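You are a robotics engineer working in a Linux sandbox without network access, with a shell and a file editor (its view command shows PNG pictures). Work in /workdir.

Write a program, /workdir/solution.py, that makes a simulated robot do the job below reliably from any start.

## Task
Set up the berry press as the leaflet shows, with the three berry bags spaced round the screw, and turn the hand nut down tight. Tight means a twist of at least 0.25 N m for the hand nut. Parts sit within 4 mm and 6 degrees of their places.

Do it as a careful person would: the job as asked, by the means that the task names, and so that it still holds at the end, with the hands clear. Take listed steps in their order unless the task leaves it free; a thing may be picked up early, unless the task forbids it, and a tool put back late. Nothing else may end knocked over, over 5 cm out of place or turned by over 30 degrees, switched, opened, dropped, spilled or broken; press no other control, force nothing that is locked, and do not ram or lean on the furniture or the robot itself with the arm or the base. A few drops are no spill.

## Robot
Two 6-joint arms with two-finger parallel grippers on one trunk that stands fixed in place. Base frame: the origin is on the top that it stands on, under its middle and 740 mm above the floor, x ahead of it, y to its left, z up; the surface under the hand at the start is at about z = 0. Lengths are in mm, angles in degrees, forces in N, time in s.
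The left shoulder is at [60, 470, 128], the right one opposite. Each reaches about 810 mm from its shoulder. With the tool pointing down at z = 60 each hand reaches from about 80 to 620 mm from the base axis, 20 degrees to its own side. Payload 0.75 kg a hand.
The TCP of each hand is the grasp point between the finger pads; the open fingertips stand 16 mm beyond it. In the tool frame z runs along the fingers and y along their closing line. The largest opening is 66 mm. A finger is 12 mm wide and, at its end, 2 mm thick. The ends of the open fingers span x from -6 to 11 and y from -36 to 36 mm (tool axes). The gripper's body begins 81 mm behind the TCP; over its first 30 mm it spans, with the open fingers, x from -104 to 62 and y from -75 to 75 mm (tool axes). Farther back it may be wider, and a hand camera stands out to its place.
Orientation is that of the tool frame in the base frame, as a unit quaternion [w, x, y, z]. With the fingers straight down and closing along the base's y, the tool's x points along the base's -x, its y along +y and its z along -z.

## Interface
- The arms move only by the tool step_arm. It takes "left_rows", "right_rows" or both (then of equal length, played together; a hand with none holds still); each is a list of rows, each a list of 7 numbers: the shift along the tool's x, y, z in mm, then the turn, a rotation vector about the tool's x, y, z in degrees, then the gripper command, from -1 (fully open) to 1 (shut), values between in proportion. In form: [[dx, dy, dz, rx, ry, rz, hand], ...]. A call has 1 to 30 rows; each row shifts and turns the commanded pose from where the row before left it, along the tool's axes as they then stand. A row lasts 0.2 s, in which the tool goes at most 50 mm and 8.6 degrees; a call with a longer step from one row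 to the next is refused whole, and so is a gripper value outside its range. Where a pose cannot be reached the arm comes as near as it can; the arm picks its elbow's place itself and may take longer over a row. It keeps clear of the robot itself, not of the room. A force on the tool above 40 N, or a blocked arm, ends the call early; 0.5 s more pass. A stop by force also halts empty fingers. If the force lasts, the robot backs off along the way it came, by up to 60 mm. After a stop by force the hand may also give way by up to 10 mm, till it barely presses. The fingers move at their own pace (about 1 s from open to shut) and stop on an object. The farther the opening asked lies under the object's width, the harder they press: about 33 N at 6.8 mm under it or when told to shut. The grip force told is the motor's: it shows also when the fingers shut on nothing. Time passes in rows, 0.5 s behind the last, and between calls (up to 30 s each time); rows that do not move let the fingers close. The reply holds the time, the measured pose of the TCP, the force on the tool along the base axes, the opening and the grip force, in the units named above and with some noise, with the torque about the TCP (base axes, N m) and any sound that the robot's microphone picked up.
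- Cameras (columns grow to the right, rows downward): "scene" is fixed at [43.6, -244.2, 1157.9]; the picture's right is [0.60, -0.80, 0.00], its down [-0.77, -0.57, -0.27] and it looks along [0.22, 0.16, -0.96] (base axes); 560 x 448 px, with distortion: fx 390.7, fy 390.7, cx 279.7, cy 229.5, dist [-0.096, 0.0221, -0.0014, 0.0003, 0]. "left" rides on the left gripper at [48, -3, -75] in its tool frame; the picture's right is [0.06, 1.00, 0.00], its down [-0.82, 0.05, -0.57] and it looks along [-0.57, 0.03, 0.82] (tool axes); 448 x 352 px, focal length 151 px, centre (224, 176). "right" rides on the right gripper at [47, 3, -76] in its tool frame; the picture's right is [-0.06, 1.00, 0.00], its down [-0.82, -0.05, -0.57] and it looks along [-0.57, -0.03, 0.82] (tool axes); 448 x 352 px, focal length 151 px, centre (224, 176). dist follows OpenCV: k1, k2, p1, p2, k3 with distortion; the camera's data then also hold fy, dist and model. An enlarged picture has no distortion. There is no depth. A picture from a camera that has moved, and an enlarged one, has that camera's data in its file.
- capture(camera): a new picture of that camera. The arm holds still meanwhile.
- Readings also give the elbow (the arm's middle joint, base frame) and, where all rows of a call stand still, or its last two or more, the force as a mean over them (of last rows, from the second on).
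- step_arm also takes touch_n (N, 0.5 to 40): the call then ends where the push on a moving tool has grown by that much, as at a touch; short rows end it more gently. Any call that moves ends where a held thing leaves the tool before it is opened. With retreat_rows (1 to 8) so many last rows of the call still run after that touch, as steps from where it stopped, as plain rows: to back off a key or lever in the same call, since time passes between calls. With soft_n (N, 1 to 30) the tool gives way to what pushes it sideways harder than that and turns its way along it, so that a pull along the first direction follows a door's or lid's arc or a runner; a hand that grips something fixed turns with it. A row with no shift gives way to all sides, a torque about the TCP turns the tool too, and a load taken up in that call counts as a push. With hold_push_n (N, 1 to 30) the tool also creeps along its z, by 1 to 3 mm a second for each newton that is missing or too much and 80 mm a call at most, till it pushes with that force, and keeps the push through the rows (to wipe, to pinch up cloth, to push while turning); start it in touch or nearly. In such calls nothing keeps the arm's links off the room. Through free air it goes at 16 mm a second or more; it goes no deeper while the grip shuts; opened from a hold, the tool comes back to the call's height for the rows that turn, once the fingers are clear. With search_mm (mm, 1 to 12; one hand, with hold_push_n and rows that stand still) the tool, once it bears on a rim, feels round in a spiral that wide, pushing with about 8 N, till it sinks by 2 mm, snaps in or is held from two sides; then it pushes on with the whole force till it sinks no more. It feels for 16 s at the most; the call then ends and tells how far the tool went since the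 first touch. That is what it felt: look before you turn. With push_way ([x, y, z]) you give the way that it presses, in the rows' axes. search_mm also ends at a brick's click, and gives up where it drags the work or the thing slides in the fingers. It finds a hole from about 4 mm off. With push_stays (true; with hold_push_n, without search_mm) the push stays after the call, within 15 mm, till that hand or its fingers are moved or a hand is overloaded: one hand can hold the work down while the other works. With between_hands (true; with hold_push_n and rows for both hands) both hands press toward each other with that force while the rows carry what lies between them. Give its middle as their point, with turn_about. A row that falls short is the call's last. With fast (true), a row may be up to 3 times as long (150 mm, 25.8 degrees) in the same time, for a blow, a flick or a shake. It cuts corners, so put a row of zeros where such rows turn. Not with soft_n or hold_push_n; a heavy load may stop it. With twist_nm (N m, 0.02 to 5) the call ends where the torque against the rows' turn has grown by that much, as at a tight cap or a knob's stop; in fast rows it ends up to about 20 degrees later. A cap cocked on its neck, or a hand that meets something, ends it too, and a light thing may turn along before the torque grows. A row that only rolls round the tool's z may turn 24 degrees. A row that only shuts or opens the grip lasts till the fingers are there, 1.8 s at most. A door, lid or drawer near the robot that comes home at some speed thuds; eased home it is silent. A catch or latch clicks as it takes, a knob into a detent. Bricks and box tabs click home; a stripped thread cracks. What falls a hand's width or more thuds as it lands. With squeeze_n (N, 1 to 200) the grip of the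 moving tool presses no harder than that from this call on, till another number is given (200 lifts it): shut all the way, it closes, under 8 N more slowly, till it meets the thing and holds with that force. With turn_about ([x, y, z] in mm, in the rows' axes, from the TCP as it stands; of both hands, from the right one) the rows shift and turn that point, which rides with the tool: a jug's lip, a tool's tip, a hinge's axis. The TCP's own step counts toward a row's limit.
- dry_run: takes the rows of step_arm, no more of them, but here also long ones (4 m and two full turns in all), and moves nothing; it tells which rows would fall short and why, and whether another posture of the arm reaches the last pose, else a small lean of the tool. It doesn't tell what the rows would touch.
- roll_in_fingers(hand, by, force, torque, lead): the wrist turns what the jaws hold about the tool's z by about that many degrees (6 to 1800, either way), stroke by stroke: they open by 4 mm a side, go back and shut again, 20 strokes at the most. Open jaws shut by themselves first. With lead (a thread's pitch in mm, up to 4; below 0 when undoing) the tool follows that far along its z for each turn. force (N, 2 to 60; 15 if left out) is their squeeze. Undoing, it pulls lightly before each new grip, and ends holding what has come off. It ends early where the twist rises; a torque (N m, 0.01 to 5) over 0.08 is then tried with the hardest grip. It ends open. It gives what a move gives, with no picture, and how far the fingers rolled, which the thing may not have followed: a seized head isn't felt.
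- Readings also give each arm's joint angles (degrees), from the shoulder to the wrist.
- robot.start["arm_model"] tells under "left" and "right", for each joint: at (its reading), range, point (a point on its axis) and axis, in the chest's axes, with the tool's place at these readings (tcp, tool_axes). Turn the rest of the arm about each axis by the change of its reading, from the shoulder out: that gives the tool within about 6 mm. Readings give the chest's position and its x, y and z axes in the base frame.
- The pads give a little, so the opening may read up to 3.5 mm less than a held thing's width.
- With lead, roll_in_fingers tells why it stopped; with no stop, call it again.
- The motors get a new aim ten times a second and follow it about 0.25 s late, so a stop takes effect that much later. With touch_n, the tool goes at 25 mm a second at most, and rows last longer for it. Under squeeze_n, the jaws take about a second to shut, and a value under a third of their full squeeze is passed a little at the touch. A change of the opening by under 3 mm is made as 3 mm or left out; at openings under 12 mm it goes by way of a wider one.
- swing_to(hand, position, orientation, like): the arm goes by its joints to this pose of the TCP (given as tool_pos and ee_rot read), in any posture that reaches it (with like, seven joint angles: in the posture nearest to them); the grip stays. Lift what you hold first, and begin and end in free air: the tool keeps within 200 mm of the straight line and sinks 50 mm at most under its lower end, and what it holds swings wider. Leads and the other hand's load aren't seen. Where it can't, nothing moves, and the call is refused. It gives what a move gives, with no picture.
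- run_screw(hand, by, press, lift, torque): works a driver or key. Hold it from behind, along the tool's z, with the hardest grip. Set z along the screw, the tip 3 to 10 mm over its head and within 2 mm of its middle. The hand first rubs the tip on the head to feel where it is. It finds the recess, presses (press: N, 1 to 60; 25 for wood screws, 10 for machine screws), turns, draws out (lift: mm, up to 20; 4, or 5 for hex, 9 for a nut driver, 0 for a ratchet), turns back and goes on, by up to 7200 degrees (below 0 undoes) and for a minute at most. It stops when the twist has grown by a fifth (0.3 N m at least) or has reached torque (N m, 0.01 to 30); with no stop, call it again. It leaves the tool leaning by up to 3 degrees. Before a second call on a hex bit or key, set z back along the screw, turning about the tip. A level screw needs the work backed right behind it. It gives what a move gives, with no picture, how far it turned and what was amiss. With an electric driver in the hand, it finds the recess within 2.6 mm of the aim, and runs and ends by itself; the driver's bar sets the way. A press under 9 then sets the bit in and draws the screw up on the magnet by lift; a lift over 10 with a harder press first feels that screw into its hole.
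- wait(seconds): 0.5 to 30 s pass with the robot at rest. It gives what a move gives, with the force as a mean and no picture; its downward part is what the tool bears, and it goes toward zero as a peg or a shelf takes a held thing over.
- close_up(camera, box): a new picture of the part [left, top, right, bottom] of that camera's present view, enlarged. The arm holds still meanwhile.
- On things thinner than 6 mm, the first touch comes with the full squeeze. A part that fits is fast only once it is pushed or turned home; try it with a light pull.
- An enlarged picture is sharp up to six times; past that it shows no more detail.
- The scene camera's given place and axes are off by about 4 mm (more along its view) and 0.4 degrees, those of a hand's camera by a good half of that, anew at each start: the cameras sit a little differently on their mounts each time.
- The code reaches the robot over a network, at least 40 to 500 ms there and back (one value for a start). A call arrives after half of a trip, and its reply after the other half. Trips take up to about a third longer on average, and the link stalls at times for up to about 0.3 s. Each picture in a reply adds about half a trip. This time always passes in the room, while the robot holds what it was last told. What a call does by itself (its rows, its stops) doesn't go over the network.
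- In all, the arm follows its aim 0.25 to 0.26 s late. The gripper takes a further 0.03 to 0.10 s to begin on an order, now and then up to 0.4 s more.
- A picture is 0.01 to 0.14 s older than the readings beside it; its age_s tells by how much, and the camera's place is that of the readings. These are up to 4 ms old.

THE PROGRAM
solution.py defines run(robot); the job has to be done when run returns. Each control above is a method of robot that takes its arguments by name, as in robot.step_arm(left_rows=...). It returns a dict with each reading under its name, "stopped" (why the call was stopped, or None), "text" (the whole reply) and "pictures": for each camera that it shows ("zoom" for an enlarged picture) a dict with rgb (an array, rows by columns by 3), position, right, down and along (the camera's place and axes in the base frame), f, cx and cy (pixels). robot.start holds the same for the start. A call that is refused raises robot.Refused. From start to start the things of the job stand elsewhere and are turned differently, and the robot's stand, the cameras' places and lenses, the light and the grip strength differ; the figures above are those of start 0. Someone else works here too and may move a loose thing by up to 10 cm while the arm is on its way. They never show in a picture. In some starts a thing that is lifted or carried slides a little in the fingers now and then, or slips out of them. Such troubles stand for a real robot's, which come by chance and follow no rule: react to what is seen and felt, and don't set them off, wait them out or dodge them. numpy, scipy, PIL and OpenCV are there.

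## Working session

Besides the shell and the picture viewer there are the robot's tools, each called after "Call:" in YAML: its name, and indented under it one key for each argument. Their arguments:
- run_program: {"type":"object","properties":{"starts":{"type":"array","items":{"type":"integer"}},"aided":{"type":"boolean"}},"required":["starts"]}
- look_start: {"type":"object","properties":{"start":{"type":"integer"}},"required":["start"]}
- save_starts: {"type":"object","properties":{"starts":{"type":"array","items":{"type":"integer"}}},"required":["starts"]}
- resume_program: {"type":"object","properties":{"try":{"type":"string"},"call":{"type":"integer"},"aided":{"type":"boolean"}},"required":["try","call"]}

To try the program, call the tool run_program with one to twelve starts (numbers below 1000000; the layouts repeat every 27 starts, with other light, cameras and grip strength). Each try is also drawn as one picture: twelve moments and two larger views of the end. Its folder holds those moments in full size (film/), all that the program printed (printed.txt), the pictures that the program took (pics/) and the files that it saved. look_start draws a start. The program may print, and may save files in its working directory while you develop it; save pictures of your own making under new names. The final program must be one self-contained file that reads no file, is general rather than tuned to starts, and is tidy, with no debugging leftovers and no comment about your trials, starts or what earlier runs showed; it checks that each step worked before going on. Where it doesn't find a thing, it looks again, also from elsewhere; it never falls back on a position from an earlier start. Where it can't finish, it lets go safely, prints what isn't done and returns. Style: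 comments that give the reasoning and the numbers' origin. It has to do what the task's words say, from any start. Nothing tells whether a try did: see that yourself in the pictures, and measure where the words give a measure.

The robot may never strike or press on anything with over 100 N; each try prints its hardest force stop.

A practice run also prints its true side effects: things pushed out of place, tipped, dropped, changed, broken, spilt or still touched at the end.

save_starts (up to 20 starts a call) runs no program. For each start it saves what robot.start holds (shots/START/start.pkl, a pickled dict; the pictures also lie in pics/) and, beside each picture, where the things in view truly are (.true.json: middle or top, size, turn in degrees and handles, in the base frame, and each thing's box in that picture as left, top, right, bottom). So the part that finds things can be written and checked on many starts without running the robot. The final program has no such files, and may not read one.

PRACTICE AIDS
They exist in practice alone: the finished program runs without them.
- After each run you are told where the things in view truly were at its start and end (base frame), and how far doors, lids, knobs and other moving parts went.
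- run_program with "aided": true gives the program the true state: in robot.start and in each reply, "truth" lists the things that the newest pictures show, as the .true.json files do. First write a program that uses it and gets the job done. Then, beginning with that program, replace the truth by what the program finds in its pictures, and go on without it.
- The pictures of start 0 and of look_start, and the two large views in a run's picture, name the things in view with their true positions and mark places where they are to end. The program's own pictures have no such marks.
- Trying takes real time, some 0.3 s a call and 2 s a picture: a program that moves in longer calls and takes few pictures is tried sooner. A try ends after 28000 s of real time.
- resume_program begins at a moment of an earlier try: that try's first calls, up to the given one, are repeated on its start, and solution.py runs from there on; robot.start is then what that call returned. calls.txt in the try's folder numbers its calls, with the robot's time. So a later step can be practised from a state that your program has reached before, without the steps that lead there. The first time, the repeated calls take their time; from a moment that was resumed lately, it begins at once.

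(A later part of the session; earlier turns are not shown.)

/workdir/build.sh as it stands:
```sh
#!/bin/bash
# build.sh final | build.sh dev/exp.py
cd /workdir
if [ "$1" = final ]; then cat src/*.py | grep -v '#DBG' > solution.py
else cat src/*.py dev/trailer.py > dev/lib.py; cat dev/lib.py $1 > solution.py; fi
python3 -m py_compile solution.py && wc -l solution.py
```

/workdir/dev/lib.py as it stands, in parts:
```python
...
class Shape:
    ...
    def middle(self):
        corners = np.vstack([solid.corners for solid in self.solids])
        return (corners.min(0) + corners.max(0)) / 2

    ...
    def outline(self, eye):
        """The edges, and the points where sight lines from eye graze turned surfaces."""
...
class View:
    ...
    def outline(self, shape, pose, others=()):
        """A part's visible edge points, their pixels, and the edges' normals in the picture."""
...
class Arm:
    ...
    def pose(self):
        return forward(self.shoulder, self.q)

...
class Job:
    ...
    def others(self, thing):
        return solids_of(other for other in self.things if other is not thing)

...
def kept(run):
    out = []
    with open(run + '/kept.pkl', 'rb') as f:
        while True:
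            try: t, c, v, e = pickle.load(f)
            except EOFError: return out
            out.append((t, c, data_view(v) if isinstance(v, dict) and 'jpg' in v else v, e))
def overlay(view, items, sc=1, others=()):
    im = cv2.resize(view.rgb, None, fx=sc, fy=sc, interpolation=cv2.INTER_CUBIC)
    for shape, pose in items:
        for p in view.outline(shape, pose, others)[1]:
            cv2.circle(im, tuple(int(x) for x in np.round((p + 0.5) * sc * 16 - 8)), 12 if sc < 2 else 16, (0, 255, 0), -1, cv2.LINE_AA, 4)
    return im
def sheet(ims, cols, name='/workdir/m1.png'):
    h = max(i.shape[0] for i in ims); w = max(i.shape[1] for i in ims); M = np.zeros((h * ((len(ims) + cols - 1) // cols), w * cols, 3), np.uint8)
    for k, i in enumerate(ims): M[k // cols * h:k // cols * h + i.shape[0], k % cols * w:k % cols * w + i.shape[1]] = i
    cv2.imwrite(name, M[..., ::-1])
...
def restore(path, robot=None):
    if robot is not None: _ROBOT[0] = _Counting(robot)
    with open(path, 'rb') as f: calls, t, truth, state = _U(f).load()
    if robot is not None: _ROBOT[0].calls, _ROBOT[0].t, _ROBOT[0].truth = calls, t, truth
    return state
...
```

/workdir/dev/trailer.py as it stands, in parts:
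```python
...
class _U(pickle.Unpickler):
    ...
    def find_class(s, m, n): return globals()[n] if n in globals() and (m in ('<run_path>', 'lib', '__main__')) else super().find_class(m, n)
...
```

```bash
cd /workdir && cat src/c_vision.py
```

```text
# ---------------------------------------------------------------- seeing

def camera_pose(picture):
    pose = at(*picture['position'])
    left, _, right = np.linalg.svd(np.c_[picture['right'], picture['down'], picture['along']])
    pose[:3, :3] = left @ right
    return pose


def zoom_box(picture, pixel, half_width):
    """The box of the picture's own proportions round a pixel, within the sharp sixfold zoom."""
    size = np.array(picture['rgb'].shape[1::-1])
    half = np.clip(half_width / size[0], 1 / 12, 1 / 2) * size
    pixel = np.clip(pixel, half, size - half)
    return [int(round(value)) for value in (*(pixel - half), *(pixel + half))]


def edge_field(image, width):
    """Edge directions as (cos, sin) of twice their normal's angle, so that either contrast counts
    alike and an edge of a few grey levels nearly as much as a strong one. It is spread by `width`
    pixels, and what is the same all round (the wood's grain) is taken off."""
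    gx, gy = (cv2.Sobel(image, -1, *order) / 8 for order in ((1, 0), (0, 1)))
    field = np.dstack([(gx * gx - gy * gy).sum(2), 2 * (gx * gy).sum(2)])
    field /= (gx * gx + gy * gy).sum(2)[..., None] + 3.0 ** 2
    return cv2.GaussianBlur(field, (0, 0), width) - cv2.blur(field, (int(width * 12) | 1,) * 2)


class View:
    """An undistorted picture, its camera's pose, and the fingers that stand in it."""

    def __init__(self, picture, pose, fingers=()):
        self.rgb, self.f, self.pose, self.fingers = picture['rgb'], picture['f'], pose, fingers
        self.centre = np.array([picture['cx'], picture['cy']]) - 0.5    # in array indices
        self.size = np.array(self.rgb.shape[1::-1])

    def smooth(self):
        return cv2.GaussianBlur(self.rgb.astype(np.float32), (0, 0), 0.8)

    def local(self, points):
        return (points - self.pose[:3, 3]) @ self.pose[:3, :3]

    def project(self, points):
        local = self.local(points)
        return local[..., :2] / local[..., 2:].clip(min=1) * self.f + self.centre

    def sample(self, image, points):
        """The values of a picture of this view at rows of points."""
        return cv2.remap(image, np.float32(self.project(points)), None, cv2.INTER_LINEAR)

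    def ray(self, pixel):
        return self.pose[:3, :3] @ np.r_[(pixel - self.centre) / self.f, 1]

    def shows(self, points, own=(), others=()):
        """Which points are in the picture and not hidden. A part's own solids are shrunk, so that
        its surface counts as seen; others are swollen, so that their edges aren't taken for its."""
        pixels, eye = self.project(points), self.pose[:3, 3]
        seen = (pixels > 3).all(1) & (pixels < self.size - 4).all(1) & (self.local(points)[:, 2] > 15)
        for solids, swell in ((self.fingers, 1.5), (own, -0.5), (others, 0.8)):
            for solid in solids if seen.any() else ():
                rays, middle = unit(points[seen] - eye), solid.middle - eye
                if len(rays) and middle @ middle - (rays @ middle).max() ** 2 < (solid.radius + 2) ** 2:
                    seen[seen] = ~solid.hides(points[seen], eye, swell)
        return seen

    def outline(self, shape, pose, others=()):
        """A part's visible edge points, their pixels, and the edges' normals in the picture."""
        edges = shape.outline(carry(inv(pose), self.pose[:3, 3]))
        points, along = carry(pose, edges[:, :3]), edges[:, 3:] @ pose[:3, :3].T
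        seen = self.shows(points, [solid.moved(pose) for solid in shape.solids], others)
        seen &= norm(np.cross(along, unit(points - self.pose[:3, 3])), axis=1) > 0.25   # not end on
        pixels = self.project(points[seen])
        along = unit(self.project(points[seen] + 0.01 * along[seen]) - pixels)
        return points[seen], pixels, along[:, ::-1] * [1, -1]


def nearest_edges(image, pixels, normals, reach):
    """How far along each normal the likeliest edge lies, and its step in grey levels per pixel."""
    steps = np.arange(-np.ceil(reach) - 1, np.ceil(reach) + 1.1, 0.5)
    sideways = (normals[:, ::-1] * [1, -1])[:, None, None] * np.arange(-2, 3)[:, None]
    grid = (pixels[:, None, None] + normals[:, None, None] * steps[:, None, None] + sideways).astype(np.float32)
    profile = cv2.remap(image, grid.reshape(len(pixels), -1, 2), None, cv2.INTER_CUBIC, borderMode=cv2.BORDER_REPLICATE)
    profile = profile.reshape(len(pixels), len(steps), 5, 3).mean(2)
    slope = norm(profile[:, 2:] - profile[:, :-2], axis=2)
    before, here, after, steps = slope[:, :-2], slope[:, 1:-1], slope[:, 2:], steps[2:-2]
    merit = (here >= after) * (here > before) * np.sqrt(here) * np.exp(-(steps / reach) ** 2)
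    best = np.arange(len(pixels)), merit.argmax(1)
    fraction = (before - after)[best] / np.minimum((before - 2 * here + after)[best], -1e-9)
    return steps[best[1]] + 0.25 * fraction.clip(-1, 1), here[best] * (merit[best] > 0)


FAINT = 2.4     # grey levels per pixel: about what the table's grain and the cameras' noise give


def fit(shape, pose, views, spread, reaches=(4, 2.5, 1.5, 1), others=(), frame=None):
    """Moves a part till its edges lie on those in the pictures.

    `spread` tells how far it may be off in each of the six freedoms, along the axes of `frame`
    (the base's axes at the part, if left out); `reaches` how many mm to search in each round.
    Returns the pose, the share of visible edge points that were met, and their number."""
    frame = at(*pose[:3, 3]) if frame is None else frame
    rest, step, stiffness = inv(frame) @ pose, np.zeros(6), 1 / np.array(spread, float) ** 2
    views = [(view, view.smooth()) for view in views if len(view.outline(shape, pose, others)[0]) > 5]
    met = np.zeros(0)
    for reach in reaches:
        marks = []
        for view, image in views:
            points, pixels, normals = view.outline(shape, pose, others)
            if len(points):
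                scale = view.f / np.median(view.local(points)[:, 2])       # pixels per mm
                span = max(reach * scale, 2.0)
                offset, slope = nearest_edges(image, pixels, normals, span)
                marks.append((view, carry(inv(pose), points), pixels + normals * offset[:, None], normals,
                              slope / (slope + 3 * FAINT) * (slope > FAINT), span, scale))
        for _ in range(4):
            matrix, vector, met = np.diag(stiffness), step * stiffness, np.zeros(0)
            for view, points, targets, normals, trust, span, scale in marks:
                points = carry(pose, points)
                local = view.local(points)
                miss = ((view.project(points) - targets) * normals).sum(1)
                pull = np.c_[normals, -(normals * local[:, :2]).sum(1) / local[:, 2]] * view.f / local[:, 2:]
                pull = pull @ view.pose[:3, :3].T @ frame[:3, :3]
                slopes = np.c_[pull, np.cross(carry(inv(frame), points) - step[:3], pull) * DEG]
                weight = trust / (1 + (3.5 * miss / span) ** 2) ** 2
                matrix = matrix + slopes.T @ (slopes * weight[:, None])
                vector = vector + slopes.T @ (weight * miss)
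                met = np.r_[met, (abs(miss) < max(1.0, 0.5 * scale)) & (trust > 0)]
            step = step - np.linalg.solve(matrix, vector)
            pose = frame @ from_step(step) @ rest
    return pose, met.sum() / (len(met) + 5), len(met)


def slide(shape, poses, view, reach, others=()):
    """Swings each of several guesses about the camera, by up to `reach` mm, to where its outline
    matches the picture best. Returns them with the best match first."""
    eye, found = view.pose[:3, 3], []
    span = int(reach * view.f / max(view.local(poses[0][:3, 3])[2], 60)) + 1
    field = np.pad(edge_field(view.smooth(), max(1.5, span / 40)), ((span, span), (span, span), (0, 0)))
    for pose in poses:
        _, pixels, normals = view.outline(shape, pose, others)
        if len(pixels):
            match = np.zeros((2 * span + 1,) * 2, np.float32)
            for (u, v), (a, b) in zip(pixels.round().astype(int), normals):
                match += field[v:v + 2 * span + 1, u:u + 2 * span + 1] @ np.float32([a * a - b * b, 2 * a * b])
            shift = np.array(np.unravel_index(match.argmax(), match.shape))[::-1] - span
            swing = np.cross(unit(view.ray(pixels.mean(0))), unit(view.ray(pixels.mean(0) + shift))) / DEG
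            found.append((match.max() / (len(pixels) + 10), at(*eye) @ from_step(np.r_[0, 0, 0, swing]) @ at(*-eye) @ pose))
    return [pose for _, pose in sorted(found, key=lambda pair: -pair[0])]


def redness(rgb):
    """Near 1 on the red enamel, near 0 on wood: wood has green well above blue and near its red."""
    red, green, blue = np.moveaxis(rgb.astype(np.float32) + 4, -1, 0)
    return np.clip((np.log(red / green) - 1.0 * np.log(green / blue).clip(min=0) - 0.3) / 0.3, 0, 1)


def pinkness(rgb):
    """Near 1 on the bags: they have far more red than green, but about as much blue."""
    red, green, blue = np.moveaxis(np.log(rgb + 4.0), -1, 0)
    return (np.clip((0.2 - green + blue) / 0.15, 0, 1) * np.clip((red - green - 0.12) / 0.1, 0, 1)
            * np.clip((0.95 - red + blue) / 0.2, 0, 1))


def greyness(rgb):
    """Near 1 on bright steel and paper, under a warm or a cold light."""
    red, green, blue = np.moveaxis(np.log(rgb + 4.0), -1, 0)
    return (np.clip((0.6 - abs(red - blue)) / 0.2, 0, 1) * np.clip((0.25 - red + green) / 0.1, 0, 1)
            * np.clip((green - 4.1) / 0.3, 0, 1))


def turn_to_lugs(pose, views, others, span):
    """Turns the hoop, by up to `span`, to where its lugs shine: they have more blue than what lies beside them."""
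    yaws = np.arange(-span, span + 0.1, 0.5)
    points = np.array([carry(pose @ rz(yaw), box((-94, -88, -81, 81, 88, 94), (-7, 0, 7), (HOOP_TOP,))) for yaw in yaws])
    shine = 10 - abs(yaws) / span       # where no lug shows, it stays as it is
    for view in views:
        seen = view.shows(points.reshape(-1, 3), others=others).reshape(-1, 6, 3).all(2)
        blue = view.sample(view.smooth()[..., 2], points).reshape(-1, 6, 3)
        shine += (seen * (blue[..., 1] - blue[..., ::2].max(2) - 10).clip(0, 60)).sum(1)
    return pose @ rz(yaws[np.convolve(shine, np.ones(7), 'same').argmax()])


def match(kind, guess, views, spread, others, frame):
    """Fits a part from a guess that is within a few mm. Returns how sure that is, and the pose."""
    shape = SHAPES[kind]
    if kind == 'hoop':
        guess = turn_to_lugs(guess, views, others, 15)
    # A wide search may be caught by edges beside the part, a narrow one may not reach it.
    pose, share, count = max((fit(shape, guess, views, spread, reaches, others, frame) for reaches in ((5, 3, 2, 1.2, 0.8), (2, 1.5, 1.2, 0.8))),
                             key=lambda result: result[1])
    if kind == 'bag':       # too lumpy for its outline to be met closely
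        points, colours = carry(pose, np.vstack([ring(17, z, 12) for z in (10, 25, 40)])), np.zeros((0, 3))
        for view in views:
            u, v = view.project(points[view.shows(points, others=others)]).round().astype(int).T
            colours = np.vstack([colours, view.rgb[v, u]])
        share = (share + pinkness(colours).sum() / (len(colours) + 2)) / 2
    return share * min(1, count / 20), pose


def locate(thing, view, others, reach=14):
    """Where a thing at rest is, if within `reach` of where it was taken to be, and how sure that is."""
    eye, spread = view.pose[:3, 3], [4, 4, 2.5] + ([0.4, 0.4, 5] if lean(thing.pose) < 5 else [3, 3, 5])
    guesses = [thing.pose]
    yaws = range(-45, 45, 9) if thing.kind == 'nut' else [0]     # slipping fingers leave the nut at any angle
    for swung in slide(thing.shape, [thing.pose @ rz(yaw) for yaw in yaws], view, reach, others)[:1]:
        ray, yaw = carry(swung, thing.shape.middle) - eye, np.clip(bearing((inv(thing.pose) @ swung)[:, 0]), yaws[0], yaws[-1])
        guesses.append(at(*eye + ray * (thing.middle[2] - eye[2]) / ray[2] - thing.middle) @ thing.pose @ rz(yaw))
    return max((match(thing.kind, guess, [view], spread, others, at(*carry(guess, thing.shape.middle))) for guess in guesses),
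               key=lambda pair: pair[0])


def locate_in_views(thing, views, others, reach):
    """The same from several pictures together."""
    guesses = [thing.pose] + [locate(thing, view, others, reach)[1] for view in views]
    return max((match(thing.kind, guess, views, [4, 4, 1.5, 0.4, 0.4, 5], others, at(*thing.middle)) for guess in guesses),
               key=lambda pair: pair[0])


def locate_astray(kind, seat, views, others):
    """Where a part is that has missed its seat, and how sure that is: beside it, on top of it, or askew."""
    guesses = [seat, at(z=16) @ seat] + [at(z=9) @ seat @ rz(side) @ ry(7) @ rz(-side) for side in range(0, 360, 60)]
    guesses = [locate(Thing(kind, guess), view, others, 18)[1] for guess in guesses for view in views[:2]]
    spread = [6, 6, 4] + [1 if kind == 'bag' else 6] * 3
    return max((match(kind, guess, views, spread, others, at(*carry(guess, SHAPES[kind].middle))) for guess in guesses),
               key=lambda pair: pair[0], default=(0, seat))


def locate_held(thing, view, pad):
    """Where a thing in the fingers is, and how sure that is. The jaws fix only its place along their
    closing line: it may have slid in the plane between them, and swung about that line through `pad`."""
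    # A bag's lumps tell nothing of a swing, and little else; the hoop may droop from its narrow wall.
    lumpy = thing.kind == 'bag'
    spread = [3, 0.7, 3, 3 if thing.kind == 'hoop' else 1, 1 if lumpy else 4, 1]
    field, found = edge_field(view.smooth(), 2.5), []
    shifts = box(range(-12, 13, 2), (0,), range(-8, 19, 2)) @ pad[:3, :3].T
    for swing in (0,) if lumpy else range(-32, 33, 4):
        pose = pad @ ry(swing) @ inv(pad) @ thing.pose
        points, _, normals = view.outline(thing.shape, pose)
        if len(points):
            a, b = normals.T
            merit = (view.sample(field, points + shifts[:, None]) * np.c_[a * a - b * b, 2 * a * b]).sum((1, 2))
            found.append((merit.max() / (len(points) + 10), at(*shifts[merit.argmax()]) @ pose))
    guesses = [thing.pose] + [pose for _, pose in sorted(found, key=lambda pair: -pair[0])[:3]]
    fits = [match(thing.kind, guess, [view], spread, (), pad) for guess in guesses]
    # Mostly it has stayed as it was, so a fit that takes it far has to be clearly better.
    return max(fits, key=lambda pair: pair[0] - 0.008 * min(7, norm(to_step(inv(pad) @ pair[1] @ inv(thing.pose) @ pad))))
```

```bash
cd /workdir && cat src/g_survey.py
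```

```text
# ---------------------------------------------------------------- finding the parts

def features(view, solids):
    """Per pixel: what an edge there would mean if it were level (cos and sin of twice its bearing)
    or upright, how pink and how grey it is, and last how much the pixel counts."""
    image = view.smooth()
    gx, gy = (cv2.Sobel(image, -1, *order) / 8 for order in ((1, 0), (0, 1)))
    power = (gx * gx + gy * gy).sum(2)
    angle = np.arctan2(2 * (gx * gy).sum(2), (gx * gx - gy * gy).sum(2)) / 2
    u, v = np.meshgrid(*((np.arange(size) - centre) / view.f for size, centre in zip(view.size, view.centre)))
    rays = unit(np.dstack([u, v, np.ones_like(u)]) @ view.pose[:3, :3].T)
    # An edge in the picture stands for a plane through the camera; these are the planes' normals.
    x, y, z = np.moveaxis(unit(np.dstack([np.cos(angle), np.sin(angle), -u * np.cos(angle) - v * np.sin(angle)]) @ view.pose[:3, :3].T), 2, 0)
    edges = np.dstack([(y * y - x * x) / (1 - z * z), -2 * x * y / (1 - z * z), 1 - 2 * z * z / (1.001 - rays[..., 2] ** 2)])
    edges = np.float32(edges * (power / (power + 3.0 ** 2))[..., None])
    edges = cv2.GaussianBlur(edges, (0, 0), 1.2) - cv2.blur(edges, (21, 21))
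    pink, grey = pinkness(image), greyness(image)
    coarse = rays[2::4, 2::4]
    table = view.pose[:3, 3] + coarse * view.pose[2, 3] / (-coarse[..., 2:]).clip(min=0.05)
    seen = view.shows(table.reshape(-1, 3), others=solids).reshape(table.shape[:2])
    weight = cv2.resize(cv2.erode(np.float32(seen), np.ones((3, 3))), view.size) * (-rays[..., 2] - 0.3).clip(0, 0.5) * 2
    return np.float32(np.dstack([edges, pink, grey, np.ones_like(pink)]) * weight[..., None])


class Volume:
    """The features of many pictures, laid onto level planes over the table and averaged. A real edge
    falls on the same cell from all sides, so even a stave of the table's own colour stands out."""
    LEVELS = np.array([1, 8, 15, 23, 33, 45, 56, 67, 78, 90, 102, 108])
    CELL, CORNER, CELLS = 2, np.array([-130, -700]), (480, 700)

    def __init__(self, views, solids):
        sums = np.zeros((len(self.LEVELS), *self.CELLS, 6), np.float32)
        for view in views:
            layers = features(view, solids)
            lens = np.array([[view.f, 0, view.centre[0]], [0, view.f, view.centre[1]], [0, 0, 1]]) @ inv(view.pose)[:3]
            for total, z in zip(sums, self.LEVELS):
                cells = np.array([[0, self.CELL, self.CORNER[0]], [self.CELL, 0, self.CORNER[1]], [0, 0, z], [0, 0, 1]])
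                total += cv2.warpPerspective(layers, lens @ cells, self.CELLS[::-1], flags=cv2.INTER_LINEAR | cv2.WARP_INVERSE_MAP)
        sums[..., :5] /= sums[..., 5:] + 1.5
        self.layers = np.moveaxis(sums[..., :5], 3, 1).copy()

    def match(self, shape, pose):
        """How well a part in this attitude fits, for every place on the table."""
        edges = shape.edges[::len(shape.edges) // 130 + 1]
        x, y, z = (edges[:, 3:] @ pose[:3, :3].T).T
        marks = [(point, layer, weight / len(edges)) for layer, weights in enumerate((x * x - y * y, 2 * x * y, z * z))
                 for point, weight in zip(edges[:, :3], weights) if abs(weight) > 0.3]
        score = np.zeros(self.CELLS, np.float32)
        for point, layer, weight in marks + [(tint[:3], int(tint[3]), tint[4]) for tint in shape.tints]:
            point = carry(pose, point)
            shift = (point[:2] / self.CELL).round().astype(int)
            source, target = (tuple(slice(max(by, 0), size + min(by, 0)) for by, size in zip(sign * shift, self.CELLS)) for sign in (1, -1))
            cells = self.layers[abs(self.LEVELS - point[2]).argmin(), layer]
            cv2.scaleAdd(cells[source], weight, score[target], score[target])
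        return score

    def peaks(self, kind, attitudes, count, others):
        """The likeliest poses that other things leave room for, with their scores."""
        best, which = np.zeros(self.CELLS, np.float32), np.zeros(self.CELLS, int)
        for k, attitude in enumerate(attitudes):
            score = self.match(SHAPES[kind], attitude)
            which[score > best] = k
            best = np.maximum(best, score)
        cells = np.argwhere((best == cv2.dilate(best, np.ones((9, 9)))) & (best > 0))
        peaks = ((best[i, j], at(*self.CORNER + [i * self.CELL, j * self.CELL]) @ attitudes[which[i, j]])
                 for i, j in cells[np.argsort(-best[tuple(cells.T)])[:100]])
        return list(itertools.islice((peak for peak in peaks if possible(Thing(kind, peak[1]), others)), count))


def turns(period, step, attitude=np.eye(4)):
    return [rz(yaw) @ attitude for yaw in np.arange(-period / 2, period / 2, step)]


# Big and plain things first: what has been found is no longer mistaken for something else.
ATTITUDES = {'leaflet': turns(50, 2.5), 'rack': turns(180, 2), 'plate': turns(1, 1), 'ram': turns(1, 1),
             'hoop': turns(180, 6), 'nut': turns(90, 7.5), 'bag': turns(1, 1), 'stave': turns(180, 10)}
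# A stave may also lie flat, on edge, or with its tenon up on another one; a bag on its side.
RESTS = {'stave': [at(z=z) @ tip @ at(z=-54) for z, tip in ((7, ry(90)), (18, ry(77)), (25, ry(69)), (16.5, rx(90)))],
         'bag': [at(z=21.5) @ ry(95) @ at(z=-25)]}
FALLEN = {'stave': [turns(360, 4, rest) for rest in RESTS['stave']], 'bag': [[attitude] for attitude in turns(360, 20, *RESTS['bag'])]}
ON_TABLE, ANYHOW = [6, 6, 1, 0.2, 0.2, 6], [6, 6, 4, 6, 6, 6]
TABLE = Solid(box((-110, 745), (-590, 690), (-50, 300)))
CLEAR, SURE, DOUBTFUL = 0.68, 0.62, 0.36     # real parts meet 0.7 to 0.95 of their edge points, the wood's grain 0.2 to 0.45


def solids_of(things):
    return [solid for thing in things for solid in thing.solids]


def possible(thing, others):
    """Whether a thing could be there: on the table, and not in the room that another takes up."""
    for other in others:
        if thing.kind == other.kind and norm(thing.middle - other.middle) < 10:
            return False
        for a, b in ((thing, other), (other, thing)) if norm(thing.middle - other.middle) < 300 else ():
            points = carry(a.pose, np.vstack([a.shape.edges[:, :3], a.shape.tints[a.shape.tints[:, 4] > 0, :3]]))
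            # A thing may dip into the pan's trough or the rack's slots, which their solids fill.
            if np.any([solid.distance(points) < -2 for solid in b.solids], 0).mean() > (0.15 if b.kind in ('pan', 'rack') else 0.03):
                return False
    return TABLE.distance(thing.pose[:3, 3]) < 0 and all(solid.distance(thing.middle) > 0 for solid in POST + BASES)


def segments(view):
    """The long straight edges in a picture that looks down, as pairs of sight lines."""
    found = cv2.createLineSegmentDetector().detect(np.uint8(view.rgb.mean(2)))[0]
    ends = [] if found is None else [pair for pair in found.reshape(-1, 2, 2) if norm(pair[0] - pair[1]) > 28]
    rays = unit(np.reshape([view.ray(pixel) for pair in ends for pixel in pair], (-1, 2, 3)))
    return rays[rays[..., 2].max(1) < -0.5]


def support(sights, points, directions):
    """How well the pictures show edges that run through these rows of points."""
    total, count = np.zeros(len(points)), np.zeros(len(points))
    for view, field, solids in sights:
        seen = view.shows(points.mean(1), others=solids)
        if seen.any():
            u, v = np.moveaxis(unit(view.project(points[seen] + directions[seen]) - view.project(points[seen])), 2, 0)
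            total[seen] += (view.sample(field, points[seen]) * np.dstack([v * v - u * u, -2 * u * v])).sum(2).mean(1)
            count += seen
    return total / (count + 3)


def free_edges(sights, solids, count):
    """Straight edges above the table that are about as long as a stave's and lie on no known solid, as their
    middles and directions. Each pair of pictures proposes some; those that most others show, too, are kept."""
    lines = [np.zeros((0, 2, 3))]
    for (eye, rays), (other, marks) in itertools.combinations([(view.pose[:3, 3], segments(view)) for view, _, _ in sights], 2):
        planes = unit(np.cross(marks[:, 0], marks[:, 1]))
        ends = eye + rays[:, None] * (planes @ (other - eye) / (rays @ planes.T + 1e-9)).transpose(0, 2, 1)[..., None]
        length, back = norm(ends[:, :, 0] - ends[:, :, 1], axis=2), unit(ends.mean(2) - other)
        between = ((back - marks[:, 0]) * (back - marks[:, 1])).sum(2) < 0
        lines.append(ends[between & (length > 45) & (length < 100) & (ends[..., 2].min(2) > 4) & (ends[..., 2].max(2) < 150)])
    lines = np.vstack(lines)
    points = lines[:, :1] + (lines[:, 1:] - lines[:, :1]) * np.linspace(0.05, 0.95, 10)[:, None]
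    known = [np.any([solid.distance(column) < 3 for solid in solids], 0) for column in points.transpose(1, 0, 2)]
    points = points[(np.mean(known, 0) < 0.35) & (TABLE.distance(points[:, 5]) < 0)]
    along, chosen = unit(points[:, -1:] - points[:, :1]), []
    for k in np.argsort(-support(sights, points, along)):
        if len(chosen) < count and all(norm(np.cross(points[k] - middle, way), axis=1).max() > 6 for middle, way in chosen):
            chosen.append((points[k].mean(0), along[k, 0]))
    return chosen


def askew_staves(views, others):
    """The likeliest poses of staves that lie anyhow, as on the rack or in the press, with their scores."""
    solids, edges, peaks = solids_of(others) + POST + BASES, SHAPES['stave'].edges[::3], []
    sights = [(view, edge_field(view.smooth(), 1.3), solids) for view in views]
    rolls = np.array([rz(roll) @ at(7, side, shift - 46) for roll in range(0, 360, 10) for side in (-16.5, 16.5) for shift in range(-20, 21, 4)])
    for middle, way in free_edges(sights, solids, 30):
        near = [(view, field, ()) for view, field, _ in sights if view.shows(middle[None], others=solids)[0]]
        for flip in (0, 180):
            poses = at(*middle) @ rz(bearing(way)) @ ry(np.arccos(way[2]) / DEG + flip) @ rolls
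            turned = poses[:, :3, :3].transpose(0, 2, 1)
            points = edges[:, :3] @ turned + poses[:, None, :3, 3]
            scores = support(near, points, edges[:, 3:] @ turned) * (points[..., 2].min(1) > -3)
            peaks += itertools.islice(((scores[k], poses[k]) for k in np.argsort(-scores)[:20] if possible(Thing('stave', poses[k]), others)), 1)
    return sorted(peaks, key=lambda peak: -peak[0])


def raised_bags(views, others):
    """The same for bags. Their colour tells where they are, but not how they lie."""
    places = Volume(views, POST + BASES).peaks('bag', [at(z=z) for z in range(12, 60, 8)], 2, others)
    return [(score, place @ attitudes[0]) for score, place in places for attitudes in [ATTITUDES['bag']] + FALLEN['bag']]


def weigh(kind, score, pose, views, others):
    """Fits a guess in the pictures that show it best. Returns how sure it is, and the thing."""
    shape, solids = SHAPES[kind], solids_of(others) + POST + BASES
    if not possible(Thing(kind, pose), others):
        return 0.0, None
    middle = carry(pose, shape.middle)
    near = sorted((view for view in views if view.shows(middle[None])[0]), key=lambda view: norm(view.pose[:3, 3] - middle))[:9]
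    near.sort(key=lambda view: -len(view.outline(shape, pose, solids)[0]) * view.f / norm(view.pose[:3, 3] - middle))
    if kind == 'hoop':
        pose = turn_to_lugs(pose, near, solids, 90)
    pose = fit(shape, pose, near[:5], ON_TABLE if lean(pose) < 5 > pose[2, 3] else ANYHOW, (4, 3, 2, 1.5), solids, at(*middle))[0]
    # Far from the pan the calibration leaves a millimetre or two, so each picture may shift it that much.
    shares, counts = np.array([fit(shape, pose, [view], [0.5] * 3 + [0.1] * 3, (2, 1.5), solids)[1:] for view in near[:5]] + [(0, 1)]).T
    share = (shares * (counts + 5)).sum() / (counts.sum() + 4)
    # The lumpy bags and the leaflet are told by their colour: they score over 1.1, all else under 0.9.
    # A bag's outline tells how it stands or lies: 0.6 to 0.9 of it is met in the right attitude. A wrong
    # one meets 0.45, and the luckiest of the many lying ones 0.55.
    bag = 0.6 * min(score, 1.05) + 0.5 * (share - (0.55 if lean(pose) > 5 else 0.45))
    return {'bag': bag, 'leaflet': 0.65 * score}.get(kind, share), Thing(kind, pose)


def identify(views, known, wanted):
    """Finds so many things of each kind. Also returns the places that need a closer look."""
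    found, doubts = [], []
    for fallen in (False, True):
        if len(found) == sum(wanted.values()):
            break
        # The leaflet isn't masked, as it stands behind the others.
        volume = Volume(views, solids_of(thing for thing in known + found if thing.kind != 'leaflet') + POST + BASES)
        for kind in ATTITUDES:
            missing = wanted[kind] - sum(thing.kind == kind for thing in found)
            if not missing:
                continue
            peaks = [peak for attitudes in [ATTITUDES[kind]] + FALLEN.get(kind, []) * fallen
                     for peak in volume.peaks(kind, attitudes, missing + (4 if kind == 'stave' else 1), known + found)]
            if fallen and kind in FALLEN:
                peaks += askew_staves(views, known + found)[:16] if kind == 'stave' else raised_bags(views, known + found)
            queue = [(weigh(kind, *peak, views, known + found)[0], peak) for peak in peaks]
            while missing and queue:
                # Each find may hide or explain the next, so the best is weighed again in its turn.
                queue.sort(key=lambda entry: entry[0])
                before, peak = queue.pop()
                sureness, thing = weigh(kind, *peak, views, known + found)
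                if queue and sureness < min(before, queue[-1][0]) - 0.02:
                    queue.append((sureness, peak))
                elif sureness > (CLEAR if kind in FALLEN and not fallen else SURE):
                    found.append(thing)
                    missing -= 1
                    if lean(thing.pose) > 5 or sureness < CLEAR:
                        doubts.append((1, thing.middle))
                    log('  found', kind, '%.2f %.2f' % (peak[0], sureness), thing.middle, 'lean %.0f' % lean(thing.pose)) if lean(thing.pose) > 5 or sureness < 0.7 else 0  #DBG
                elif sureness > DOUBTFUL and fallen:
                    doubts.append((sureness, thing.middle))
    return found, [place for _, place in sorted(doubts, key=lambda doubt: -doubt[0])]


TOUR = [('back', 75), ('back', 20), ('back', -10), ('far', 5), ('far', 35), ('far', 60),
        ('near', 95), ('near', 70), ('near', 45), ('near', 22), ('near', 2), ('near', -17)]
TILES = [[x, y, x + 190, y + 149] for x, y in ((38, 0), (220, 0), (129, 95))]      # beside and between the fingers


def tour(arm, shift=0):
    """Pictures of this arm's half of the table from all round."""
    views = []
    for kind, inward in TOUR:
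        if go_looking(arm, overlook(arm.side, kind, inward + shift)):
            views += [arm.look_box(tile) for tile in TILES]
    return views


def closer_looks(arm, point):
    """Up to three pictures of a place, from near by and from different sides."""
    postures, views = [q for _, q in sighting_postures(arm, point, 400)], []
    sides = np.array([unit(carry(forward(arm.shoulder, q), arm.mount[:3, 3]) - point) for q in postures])
    merit = np.array([-abs(q - arm.q).max() / 1000 for q in postures])
    apart = np.full(len(postures), 0.6)
    for _ in range(min(3, len(postures))):
        best = (merit + apart).argmax()
        apart = np.minimum(apart, norm(sides - sides[best], axis=1))
        if go_looking(arm, postures[best]):
            views.append(arm.look(point, 110))
    return views
```

```bash
cd /workdir/dev && cat > t_a.py <<'E'
from lib import *
K=kept('/workdir/runs/051_start44')
job=restore('/workdir/runs/051_start44/ck_06.pkl')
ims=[]
V=[v for t,c,v,e in K if t=='press' and c==544][:3]
for v in V:
    print(v.pose[:3,3].round(), v.gap)
    ims.append(overlay(v,[(t.shape,t.pose) for t in [job.pan]+job.fitted]))
    for t in job.fitted: print(t.kind,t.middle.round(),len(v.outline(t.shape,t.pose)[0]),len(v.outline(t.shape,t.pose,job.others(t))[0]))
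sheet(ims,3)
E
python3 t_a.py; sed -n '/def sighting_postures/,/^def [a-z]*(/p' ../src/f_calib.py
```

```text
def sighting_postures(arm, middle, count):
    """Random postures clear of the table in which the camera looks steeply down on a place."""
    space, found = Space(arm, UNSURVEYED), []
    towards = bearing(middle - arm.shoulder[:3, 3])
    choices = np.random.default_rng(1).uniform([210, -90, -15, -165], [360, 90, 60, 165], (count, 4))
    for distance, azimuth, tilt, roll in choices:
        pose = sighting(arm, [*middle[:2], 60], distance, towards + azimuth, tilt, roll, 22)
        q, steepness = inverse(arm.shoulder, pose), unit(carry(pose, arm.mount[:3, 3]) - middle)[2]
        if steepness > 0.75 and q[4] > 25 and space.free(q, 35):
            found.append((steepness, q))
    return found


def find_pan(arm):
    """The largest red patch on the table is the pan. Its sockets give the yaw but for tenths of a turn."""
    for kind, inward in (('far', 57), ('far', 42), ('far', 72), ('near', 60), ('back', 50)):
        go_looking(arm, overlook(arm.side, kind, inward))
        wide = arm.look_box([0, 0, *arm.wide['rgb'].shape[1::-1]])
        table = np.mgrid[100:560:4, -320:320:4, 30:31].reshape(3, 115, 160).transpose(1, 2, 0)
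        red = cv2.GaussianBlur(wide.sample(redness(wide.smooth()), table), (0, 0), 15)
        middle = table[np.unravel_index(red.argmax(), red.shape)]
        postures = sighting_postures(arm, middle, 300) if red.max() > 0.3 else []
        if not postures:
            continue
        above = max(postures, key=lambda pair: pair[0] - abs(pair[1] - arm.q).max() / 600)[1]
        go_looking(arm, above)
        view = arm.look(middle, 165)
        pose, share = match_pan(view, at(*middle[:2]), 65, range(0, 36, 6), (0, -14, 14, -28, 28))
        log('first', arm.side, middle, red.max(), above, 'share %.2f' % share, to_step(pose)); keep('first', view, pose)  #DBG
        if share > 0.7:
            return view, pose
    raise Trouble('the pan was not found')


def calibration_postures(arm, pan, count):
    """Postures that show the pan and differ as much as they can in every joint."""
    found = np.array([q for _, q in sighting_postures(arm, pan[:3, 3], 1500)])
    chosen = [arm.q]
    for _ in range(count):
        apart = norm((found[:, None] - chosen) / (found.std(0) + 5), axis=2).min(1)
        chosen.append(found[apart.argmax()])
    return sorted(chosen[1:], key=lambda q: q[5] * np.sign(-arm.q[5]))


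def calibrate(calibration, arm):Traceback (most recent call last):
  File "/workdir/dev/t_a.py", line 3, in <module>
    job=restore('/workdir/runs/051_start44/ck_06.pkl')
  File "/workdir/dev/lib.py", line 2039, in restore
    with open(path, 'rb') as f: calls, t, truth, state = _U(f).load()
                                                         ~~~~~~~~~~^^
  File "/workdir/dev/lib.py", line 2030, in find_class
    def find_class(s, m, n): return globals()[n] if n in globals() and (m in ('<run_path>', 'lib', '__main__')) else super().find_class(m, n)
                                                                                                                     ~~~~~~~~~~~~~~~~~~^^^^^^
ModuleNotFoundError: No module named '<run_path>'
```

View /workdir/m1.png

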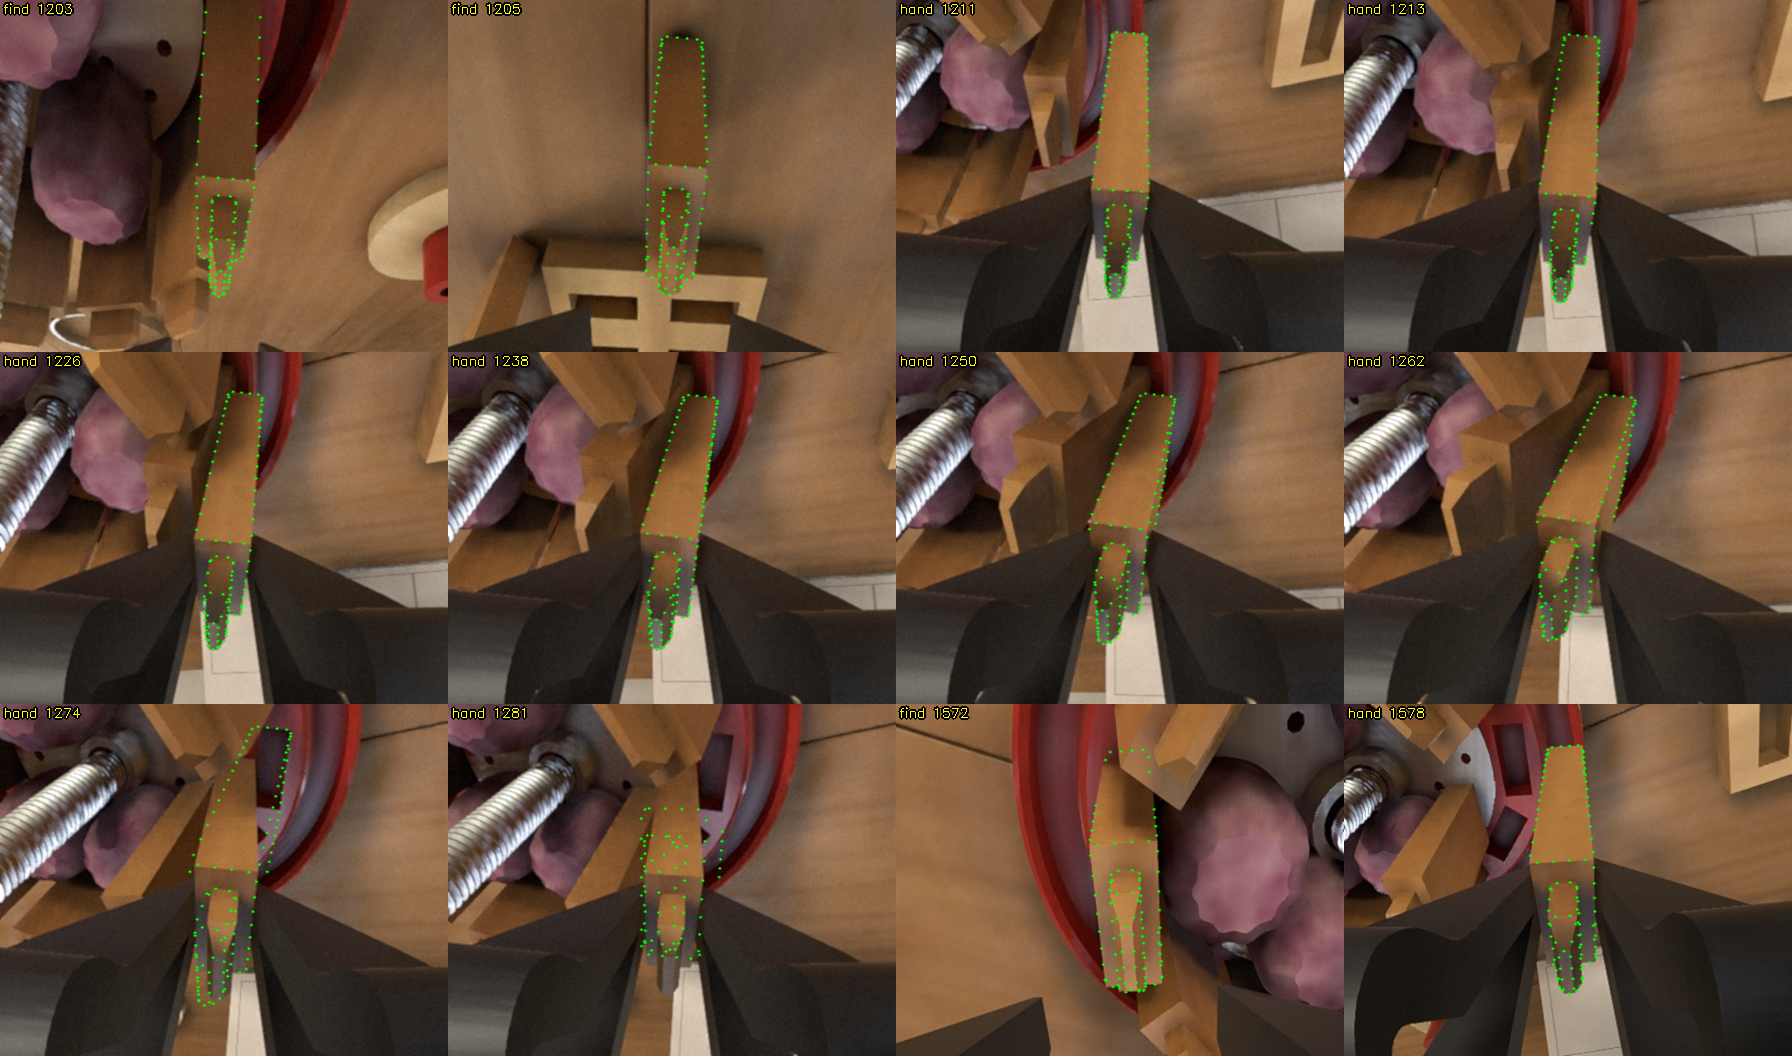

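```bash
cd /workdir/dev && python3 - <<'E'
import re
s=open('trailer.py').read()
s=s.replace("def find_class(s, m, n): return globals()[n]","def find_class(s, m, n): return Job if n == 'SlipJob' and n not in globals() else globals()[n]")
open('trailer.py','w').write(s)
E
cd .. && ./build.sh dev/x_slip.py && cd dev && python3 t_a.py
```

```text
2084 solution.py
[ 234. -248.  368.] 24.0
plate [ 335. -107.   56.] 83 39
bag [351. -75.  74.] 24 12
bag [ 354. -137.   73.] 40 40
bag [ 299. -108.   74.] 43 33
stave [354. -42.  85.] 4 0
stave [ 267. -109.   85.] 129 111
[129. -76. 343.] 24.0
plate [ 335. -107.   56.] 84 19
bag [351. -75.  74.] 22 19
bag [ 354. -137.   73.] 47 29
bag [ 299. -108.   74.] 50 32
stave [354. -42.  85.] 0 0
stave [ 267. -109.   85.] 121 102
[ 413. -177.  313.] 24.0
plate [ 335. -107.   56.] 86 46
bag [351. -75.  74.] 21 21
bag [ 354. -137.   73.] 50 50
bag [ 299. -108.   74.] 24 12
stave [354. -42.  85.] 0 0
stave [ 267. -109.   85.] 0 0
```

View /workdir/m1.png

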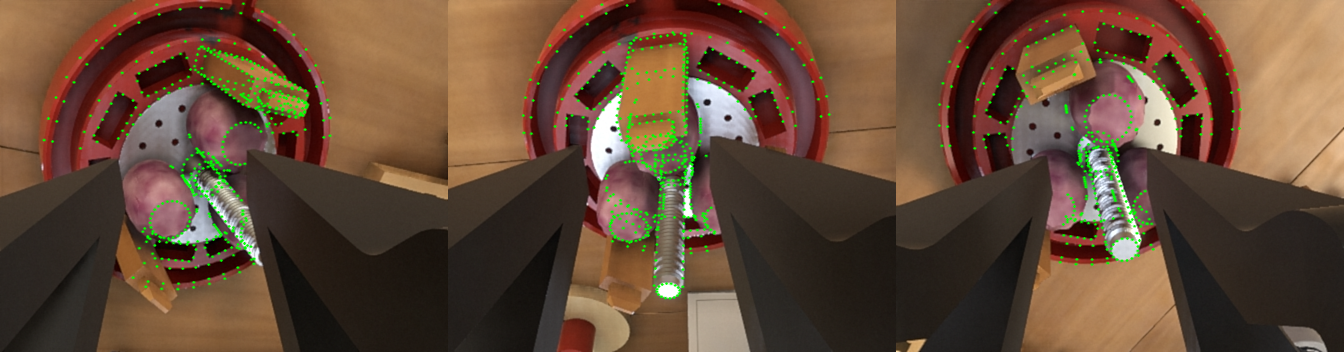

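```bash
cd /workdir && awk -F'[][ ]' '$2>=150 && $2<=620' runs/051_start27/log.txt | grep -v "^\[[0-9 ]*\] CHECK" | cut -c1-200 | head -90
```

```text
[153 167 170] survey 19 of 19 []
[153 167 171] things leaflet [641.  82. 129.] rack [367. 165.  12.] plate [ 559. -405.    9.] ram [ 397. -301.   28.] hoop [ 245. -504.    7.] nut [ 215. -262.   14.] bag [469.  34.  25.] bag [467. 14
[153 167 171] PLANNED DROPS {2: False, 9: True}
[153 167 172] MOVE plate [ 559. -405.    9.] right ([0.0, 0.0, 14.0], 0, 35, 17) 0 13.2 False
[156 187 183]   found 0.95 [ 0.22  0.95  0.37  0.05 -0.19  0.01] T[11  7  0]
[158 189 184]     miss [ 1.31 -1.19 -1.17]
[159 190 185]   gap 24.2 31.4 [ 1.64 -1.89 -1.12]
[162 196 192]   in hand 0.86 [ 0.38  2.19 -1.11 -0.05 -0.05  0.02] T[ 8  4 -1]
[164 197 194]   in hand 0.86 [ 0.    0.04 -0.01  0.05  0.   -0.03] T[7 4 0]
[165 197 194]   pan 0.78 46 [-0.84 -0.68 -0.24]
[167 201 197]     miss [-0.57 -0.39  7.91]
[168 203 199]     miss [-0.56 -0.58  8.21]
[169 205 201]     miss [-1.09 -0.48  8.23]
[170 208 203]     miss [ 0.44  0.46 10.82]
[171 209 205]   entry [-0.4   0.43 -1.68]
[173 210 207]   in hand 0.85 [ 0.02 -0.    0.04 -0.04  0.12  0.03] T[8 4 0]
[175 214 210]     miss [-0.61 -0.52  7.88]
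[176 216 212]     miss [-1.18 -1.19  6.81]
[177 218 214]     miss [ 0.45 -1.33  9.85]
[178 220 216]     miss [ 0.04 -1.01  9.26]
[179 222 219]     miss [ 0.7   1.43 10.54]
[180 225 221]     miss [ 0.41  1.72 10.94]
[181 227 223]     miss [-0.5   0.46  8.62]
[182 228 224]   entry [-1.04 -0.21 -2.96]
[184 230 226]   in hand 0.88 [-0.02  0.04 -0.01  0.06  0.07 -0.04] T[7 5 0]
[186 233 230]     miss [-0.61 -0.73  7.92]
[187 235 232]     miss [-0.06  0.15  8.08]
[188 237 234]   entry [-1.21 -1.02 -5.93]
[189 241 239]   seated [-1.83 -0.15  0.33]
[192 243 242]   found 0.90 [ 0.37  0.72  0.89  0.03 -0.04  0.  ] T[7 5 0]
[192 243 242] MOVE bag [469.  34.  25.] right ([0, 0, 31], 0, 30, 17) 1 3.2 False
[194 247 245]   found 0.86 [ 0.47  0.53 -2.3   0.08  0.06 -0.02] T[5 5 2]
[196 249 247]     miss [-0.5   0.29 -3.07]
[197 251 248]     miss [-1.84 -1.54 -2.88]
[198 252 249]     miss [ 0.54 -1.39 -1.08]
[199 254 250]   gap 42.2 3.1 [-0.36 -2.03 -4.81]
[202 260 255] DROP bag [467.48  30.89  27.16]
[203 261 256] MISHAP dropped on purpose
[213 279 272]   pan again 0.68 [ 0.24  0.2  -0.46  0.15  0.03  0.11]
[312 350 356] survey 18 of 18 []
[312 350 357] things leaflet [641.  81. 129.] rack [366. 165.  13.] ram [ 397. -300.   27.] hoop [ 245. -504.    7.] nut [ 215. -262.   14.] bag [467.  32.  25.] bag [466. 141.  26.] bag [477. 321.  2
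[312 350 359] MOVE bag [467.  32.  25.] right ([0, 0, 31], 0, 30, 17) 1 3.5 False
[315 372 373]   found 0.88 [ 0.96  1.16 -0.89  0.21 -0.06 -0.  ] T[6 5 0]
[317 374 374]     miss [ 0.32 -0.77 -3.39]
[318 376 375]     miss [-0.11 -0.98 -2.95]
[319 378 376]     miss [-1.63 -0.37 -4.85]
[320 379 377]     miss [-1.61  0.24  0.22]
[321 381 379]   gap 42.0 2.9 [-1.19 -0.05 -0.84]
[324 388 385]   in hand 0.74 [ 1.86  2.12 -1.65 -0.25  0.45  0.12] T[9 5 0]
[326 390 387]   in hand 0.76 [ 0.07 -0.14  0.03  0.59 -0.24 -0.36] T[8 5 0]
[327 390 388]   pan 0.84 139 [-1.04 -0.44 -0.26]
[329 394 390]     miss [ 0.09 -1.2  10.27]
[330 396 392]     miss [-0.65 -0.61 10.63]
[331 398 394]     miss [-0.24  0.59 11.08]
[332 399 396]   seated [-0.02  1.05  0.72]
[335 402 398]   found 0.87 [ 2.53 -1.8   1.68  0.33 -0.01 -0.02] T[ 8  5 -1]
[335 402 398] MISHAP the bag is off its place and will be set anew
[335 402 399] MOVE bag [ 304. -123.   75.] right ([0, 0, 31], 0, 20, 17) 2 6.8 False
[337 405 401]   found 0.87 [ 0.19  0.09 -1.36 -0.15 -0.15 -0.12] T[8 4 0]
[339 408 403]     miss [0.5  1.29 0.98]
[340 410 406]   gap 41.8 4.3 [ 1.11  1.14 -0.8 ]
[344 420 416]   in hand 0.73 [ 0.32  1.88 -0.39 -0.41  0.47  0.24] T[ 5  4 -1]
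[346 423 419]   in hand 0.74 [ 0.01  0.08  0.05  0.03  0.02 -0.01] T[6 4 0]
[347 423 419]   pan 0.89 126 [0.19 0.44 0.03]
[349 426 422]     miss [0.01 0.47 6.54]
[350 428 424]   seated [ 0.3   0.83 -0.31]
[353 430 427]   found 0.85 [-2.16 -0.61  0.69  0.26 -0.05  0.04] T[6 4 0]
[353 430 429] MOVE bag [477. 321.  25.] left ([0, 0, 31], 0, 0, 17) [160.   0.   0.] 2.3 True
[356 441 437]   found 0.80 [-0.59  0.48 -2.01 -0.33 -0.05 -0.04] T[1 5 2]
[358 444 439]     miss [ 1.59 -0.31  2.83]
[359 445 439]     miss [-1.25 -0.11 -2.47]
[360 448 442]   gap 40.9 3.8 [-2.39  0.42 -3.85]
[363 455 448]   in hand 0.78 [ 0.29 -0.44 -2.22 -0.28  0.05  0.03] T[ 5  2 -1]
[365 456 450]   in hand 0.76 [ 0.04 -0.06 -0.05 -0.53 -0.12  0.01] T[ 5  2 -1]
[367 459 453]     miss [1.59 0.53 9.36]
[368 462 455]     miss [1.27 1.18 9.56]
[369 464 457]     miss [-0.65 -1.05 13.48]
[370 466 459]     miss [ 0.15 -1.83 13.58]
[371 468 460]     miss [ 0.03 -0.48 10.47]
[372 470 462]   seated [-0.25 -0.84  1.07]
[375 473 465]   found 0.83 [-0.39  0.71  0.74 -0.13  0.02 -0.01] T[ 5  1 -1]
[375 473 466] MOVE bag [161.   1.  26.] right ([0, 0, 31], 0, 20, 17) 1 2.3 False
[378 482 473]   found 0.80 [-3.64  1.69 -2.04  0.17 -0.01 -0.  ] T[-8 -7  1]
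[380 485 475]     miss [ 0.95 -0.02  0.11]
[381 489 477]   gap 0.0 8.9 [ 0.3  -0.94 -3.24]
[381 489 477] MISHAP the fingers shut to 0 mm on the bag
[391 507 492]   pan again 0.72 [ 0.31 -0.04 -0.52  0.23  0.07 -0.13]
[391 507 492]   still 0.56 [-2.42 -1.96  0.02 -0.01 -0.   -0.  ]
[490 578 587] survey 17 of 17 []
[490 578 588] things leaflet [636.  80. 129.] rack [367. 165.  12.] ram [ 396. -300.   29.] hoop [ 246. -504.    7.] nut [ 214. -262.   15.] bag [466. 141.  26.] bag [ 81. -51.  25.] stave [200. 125. 
```

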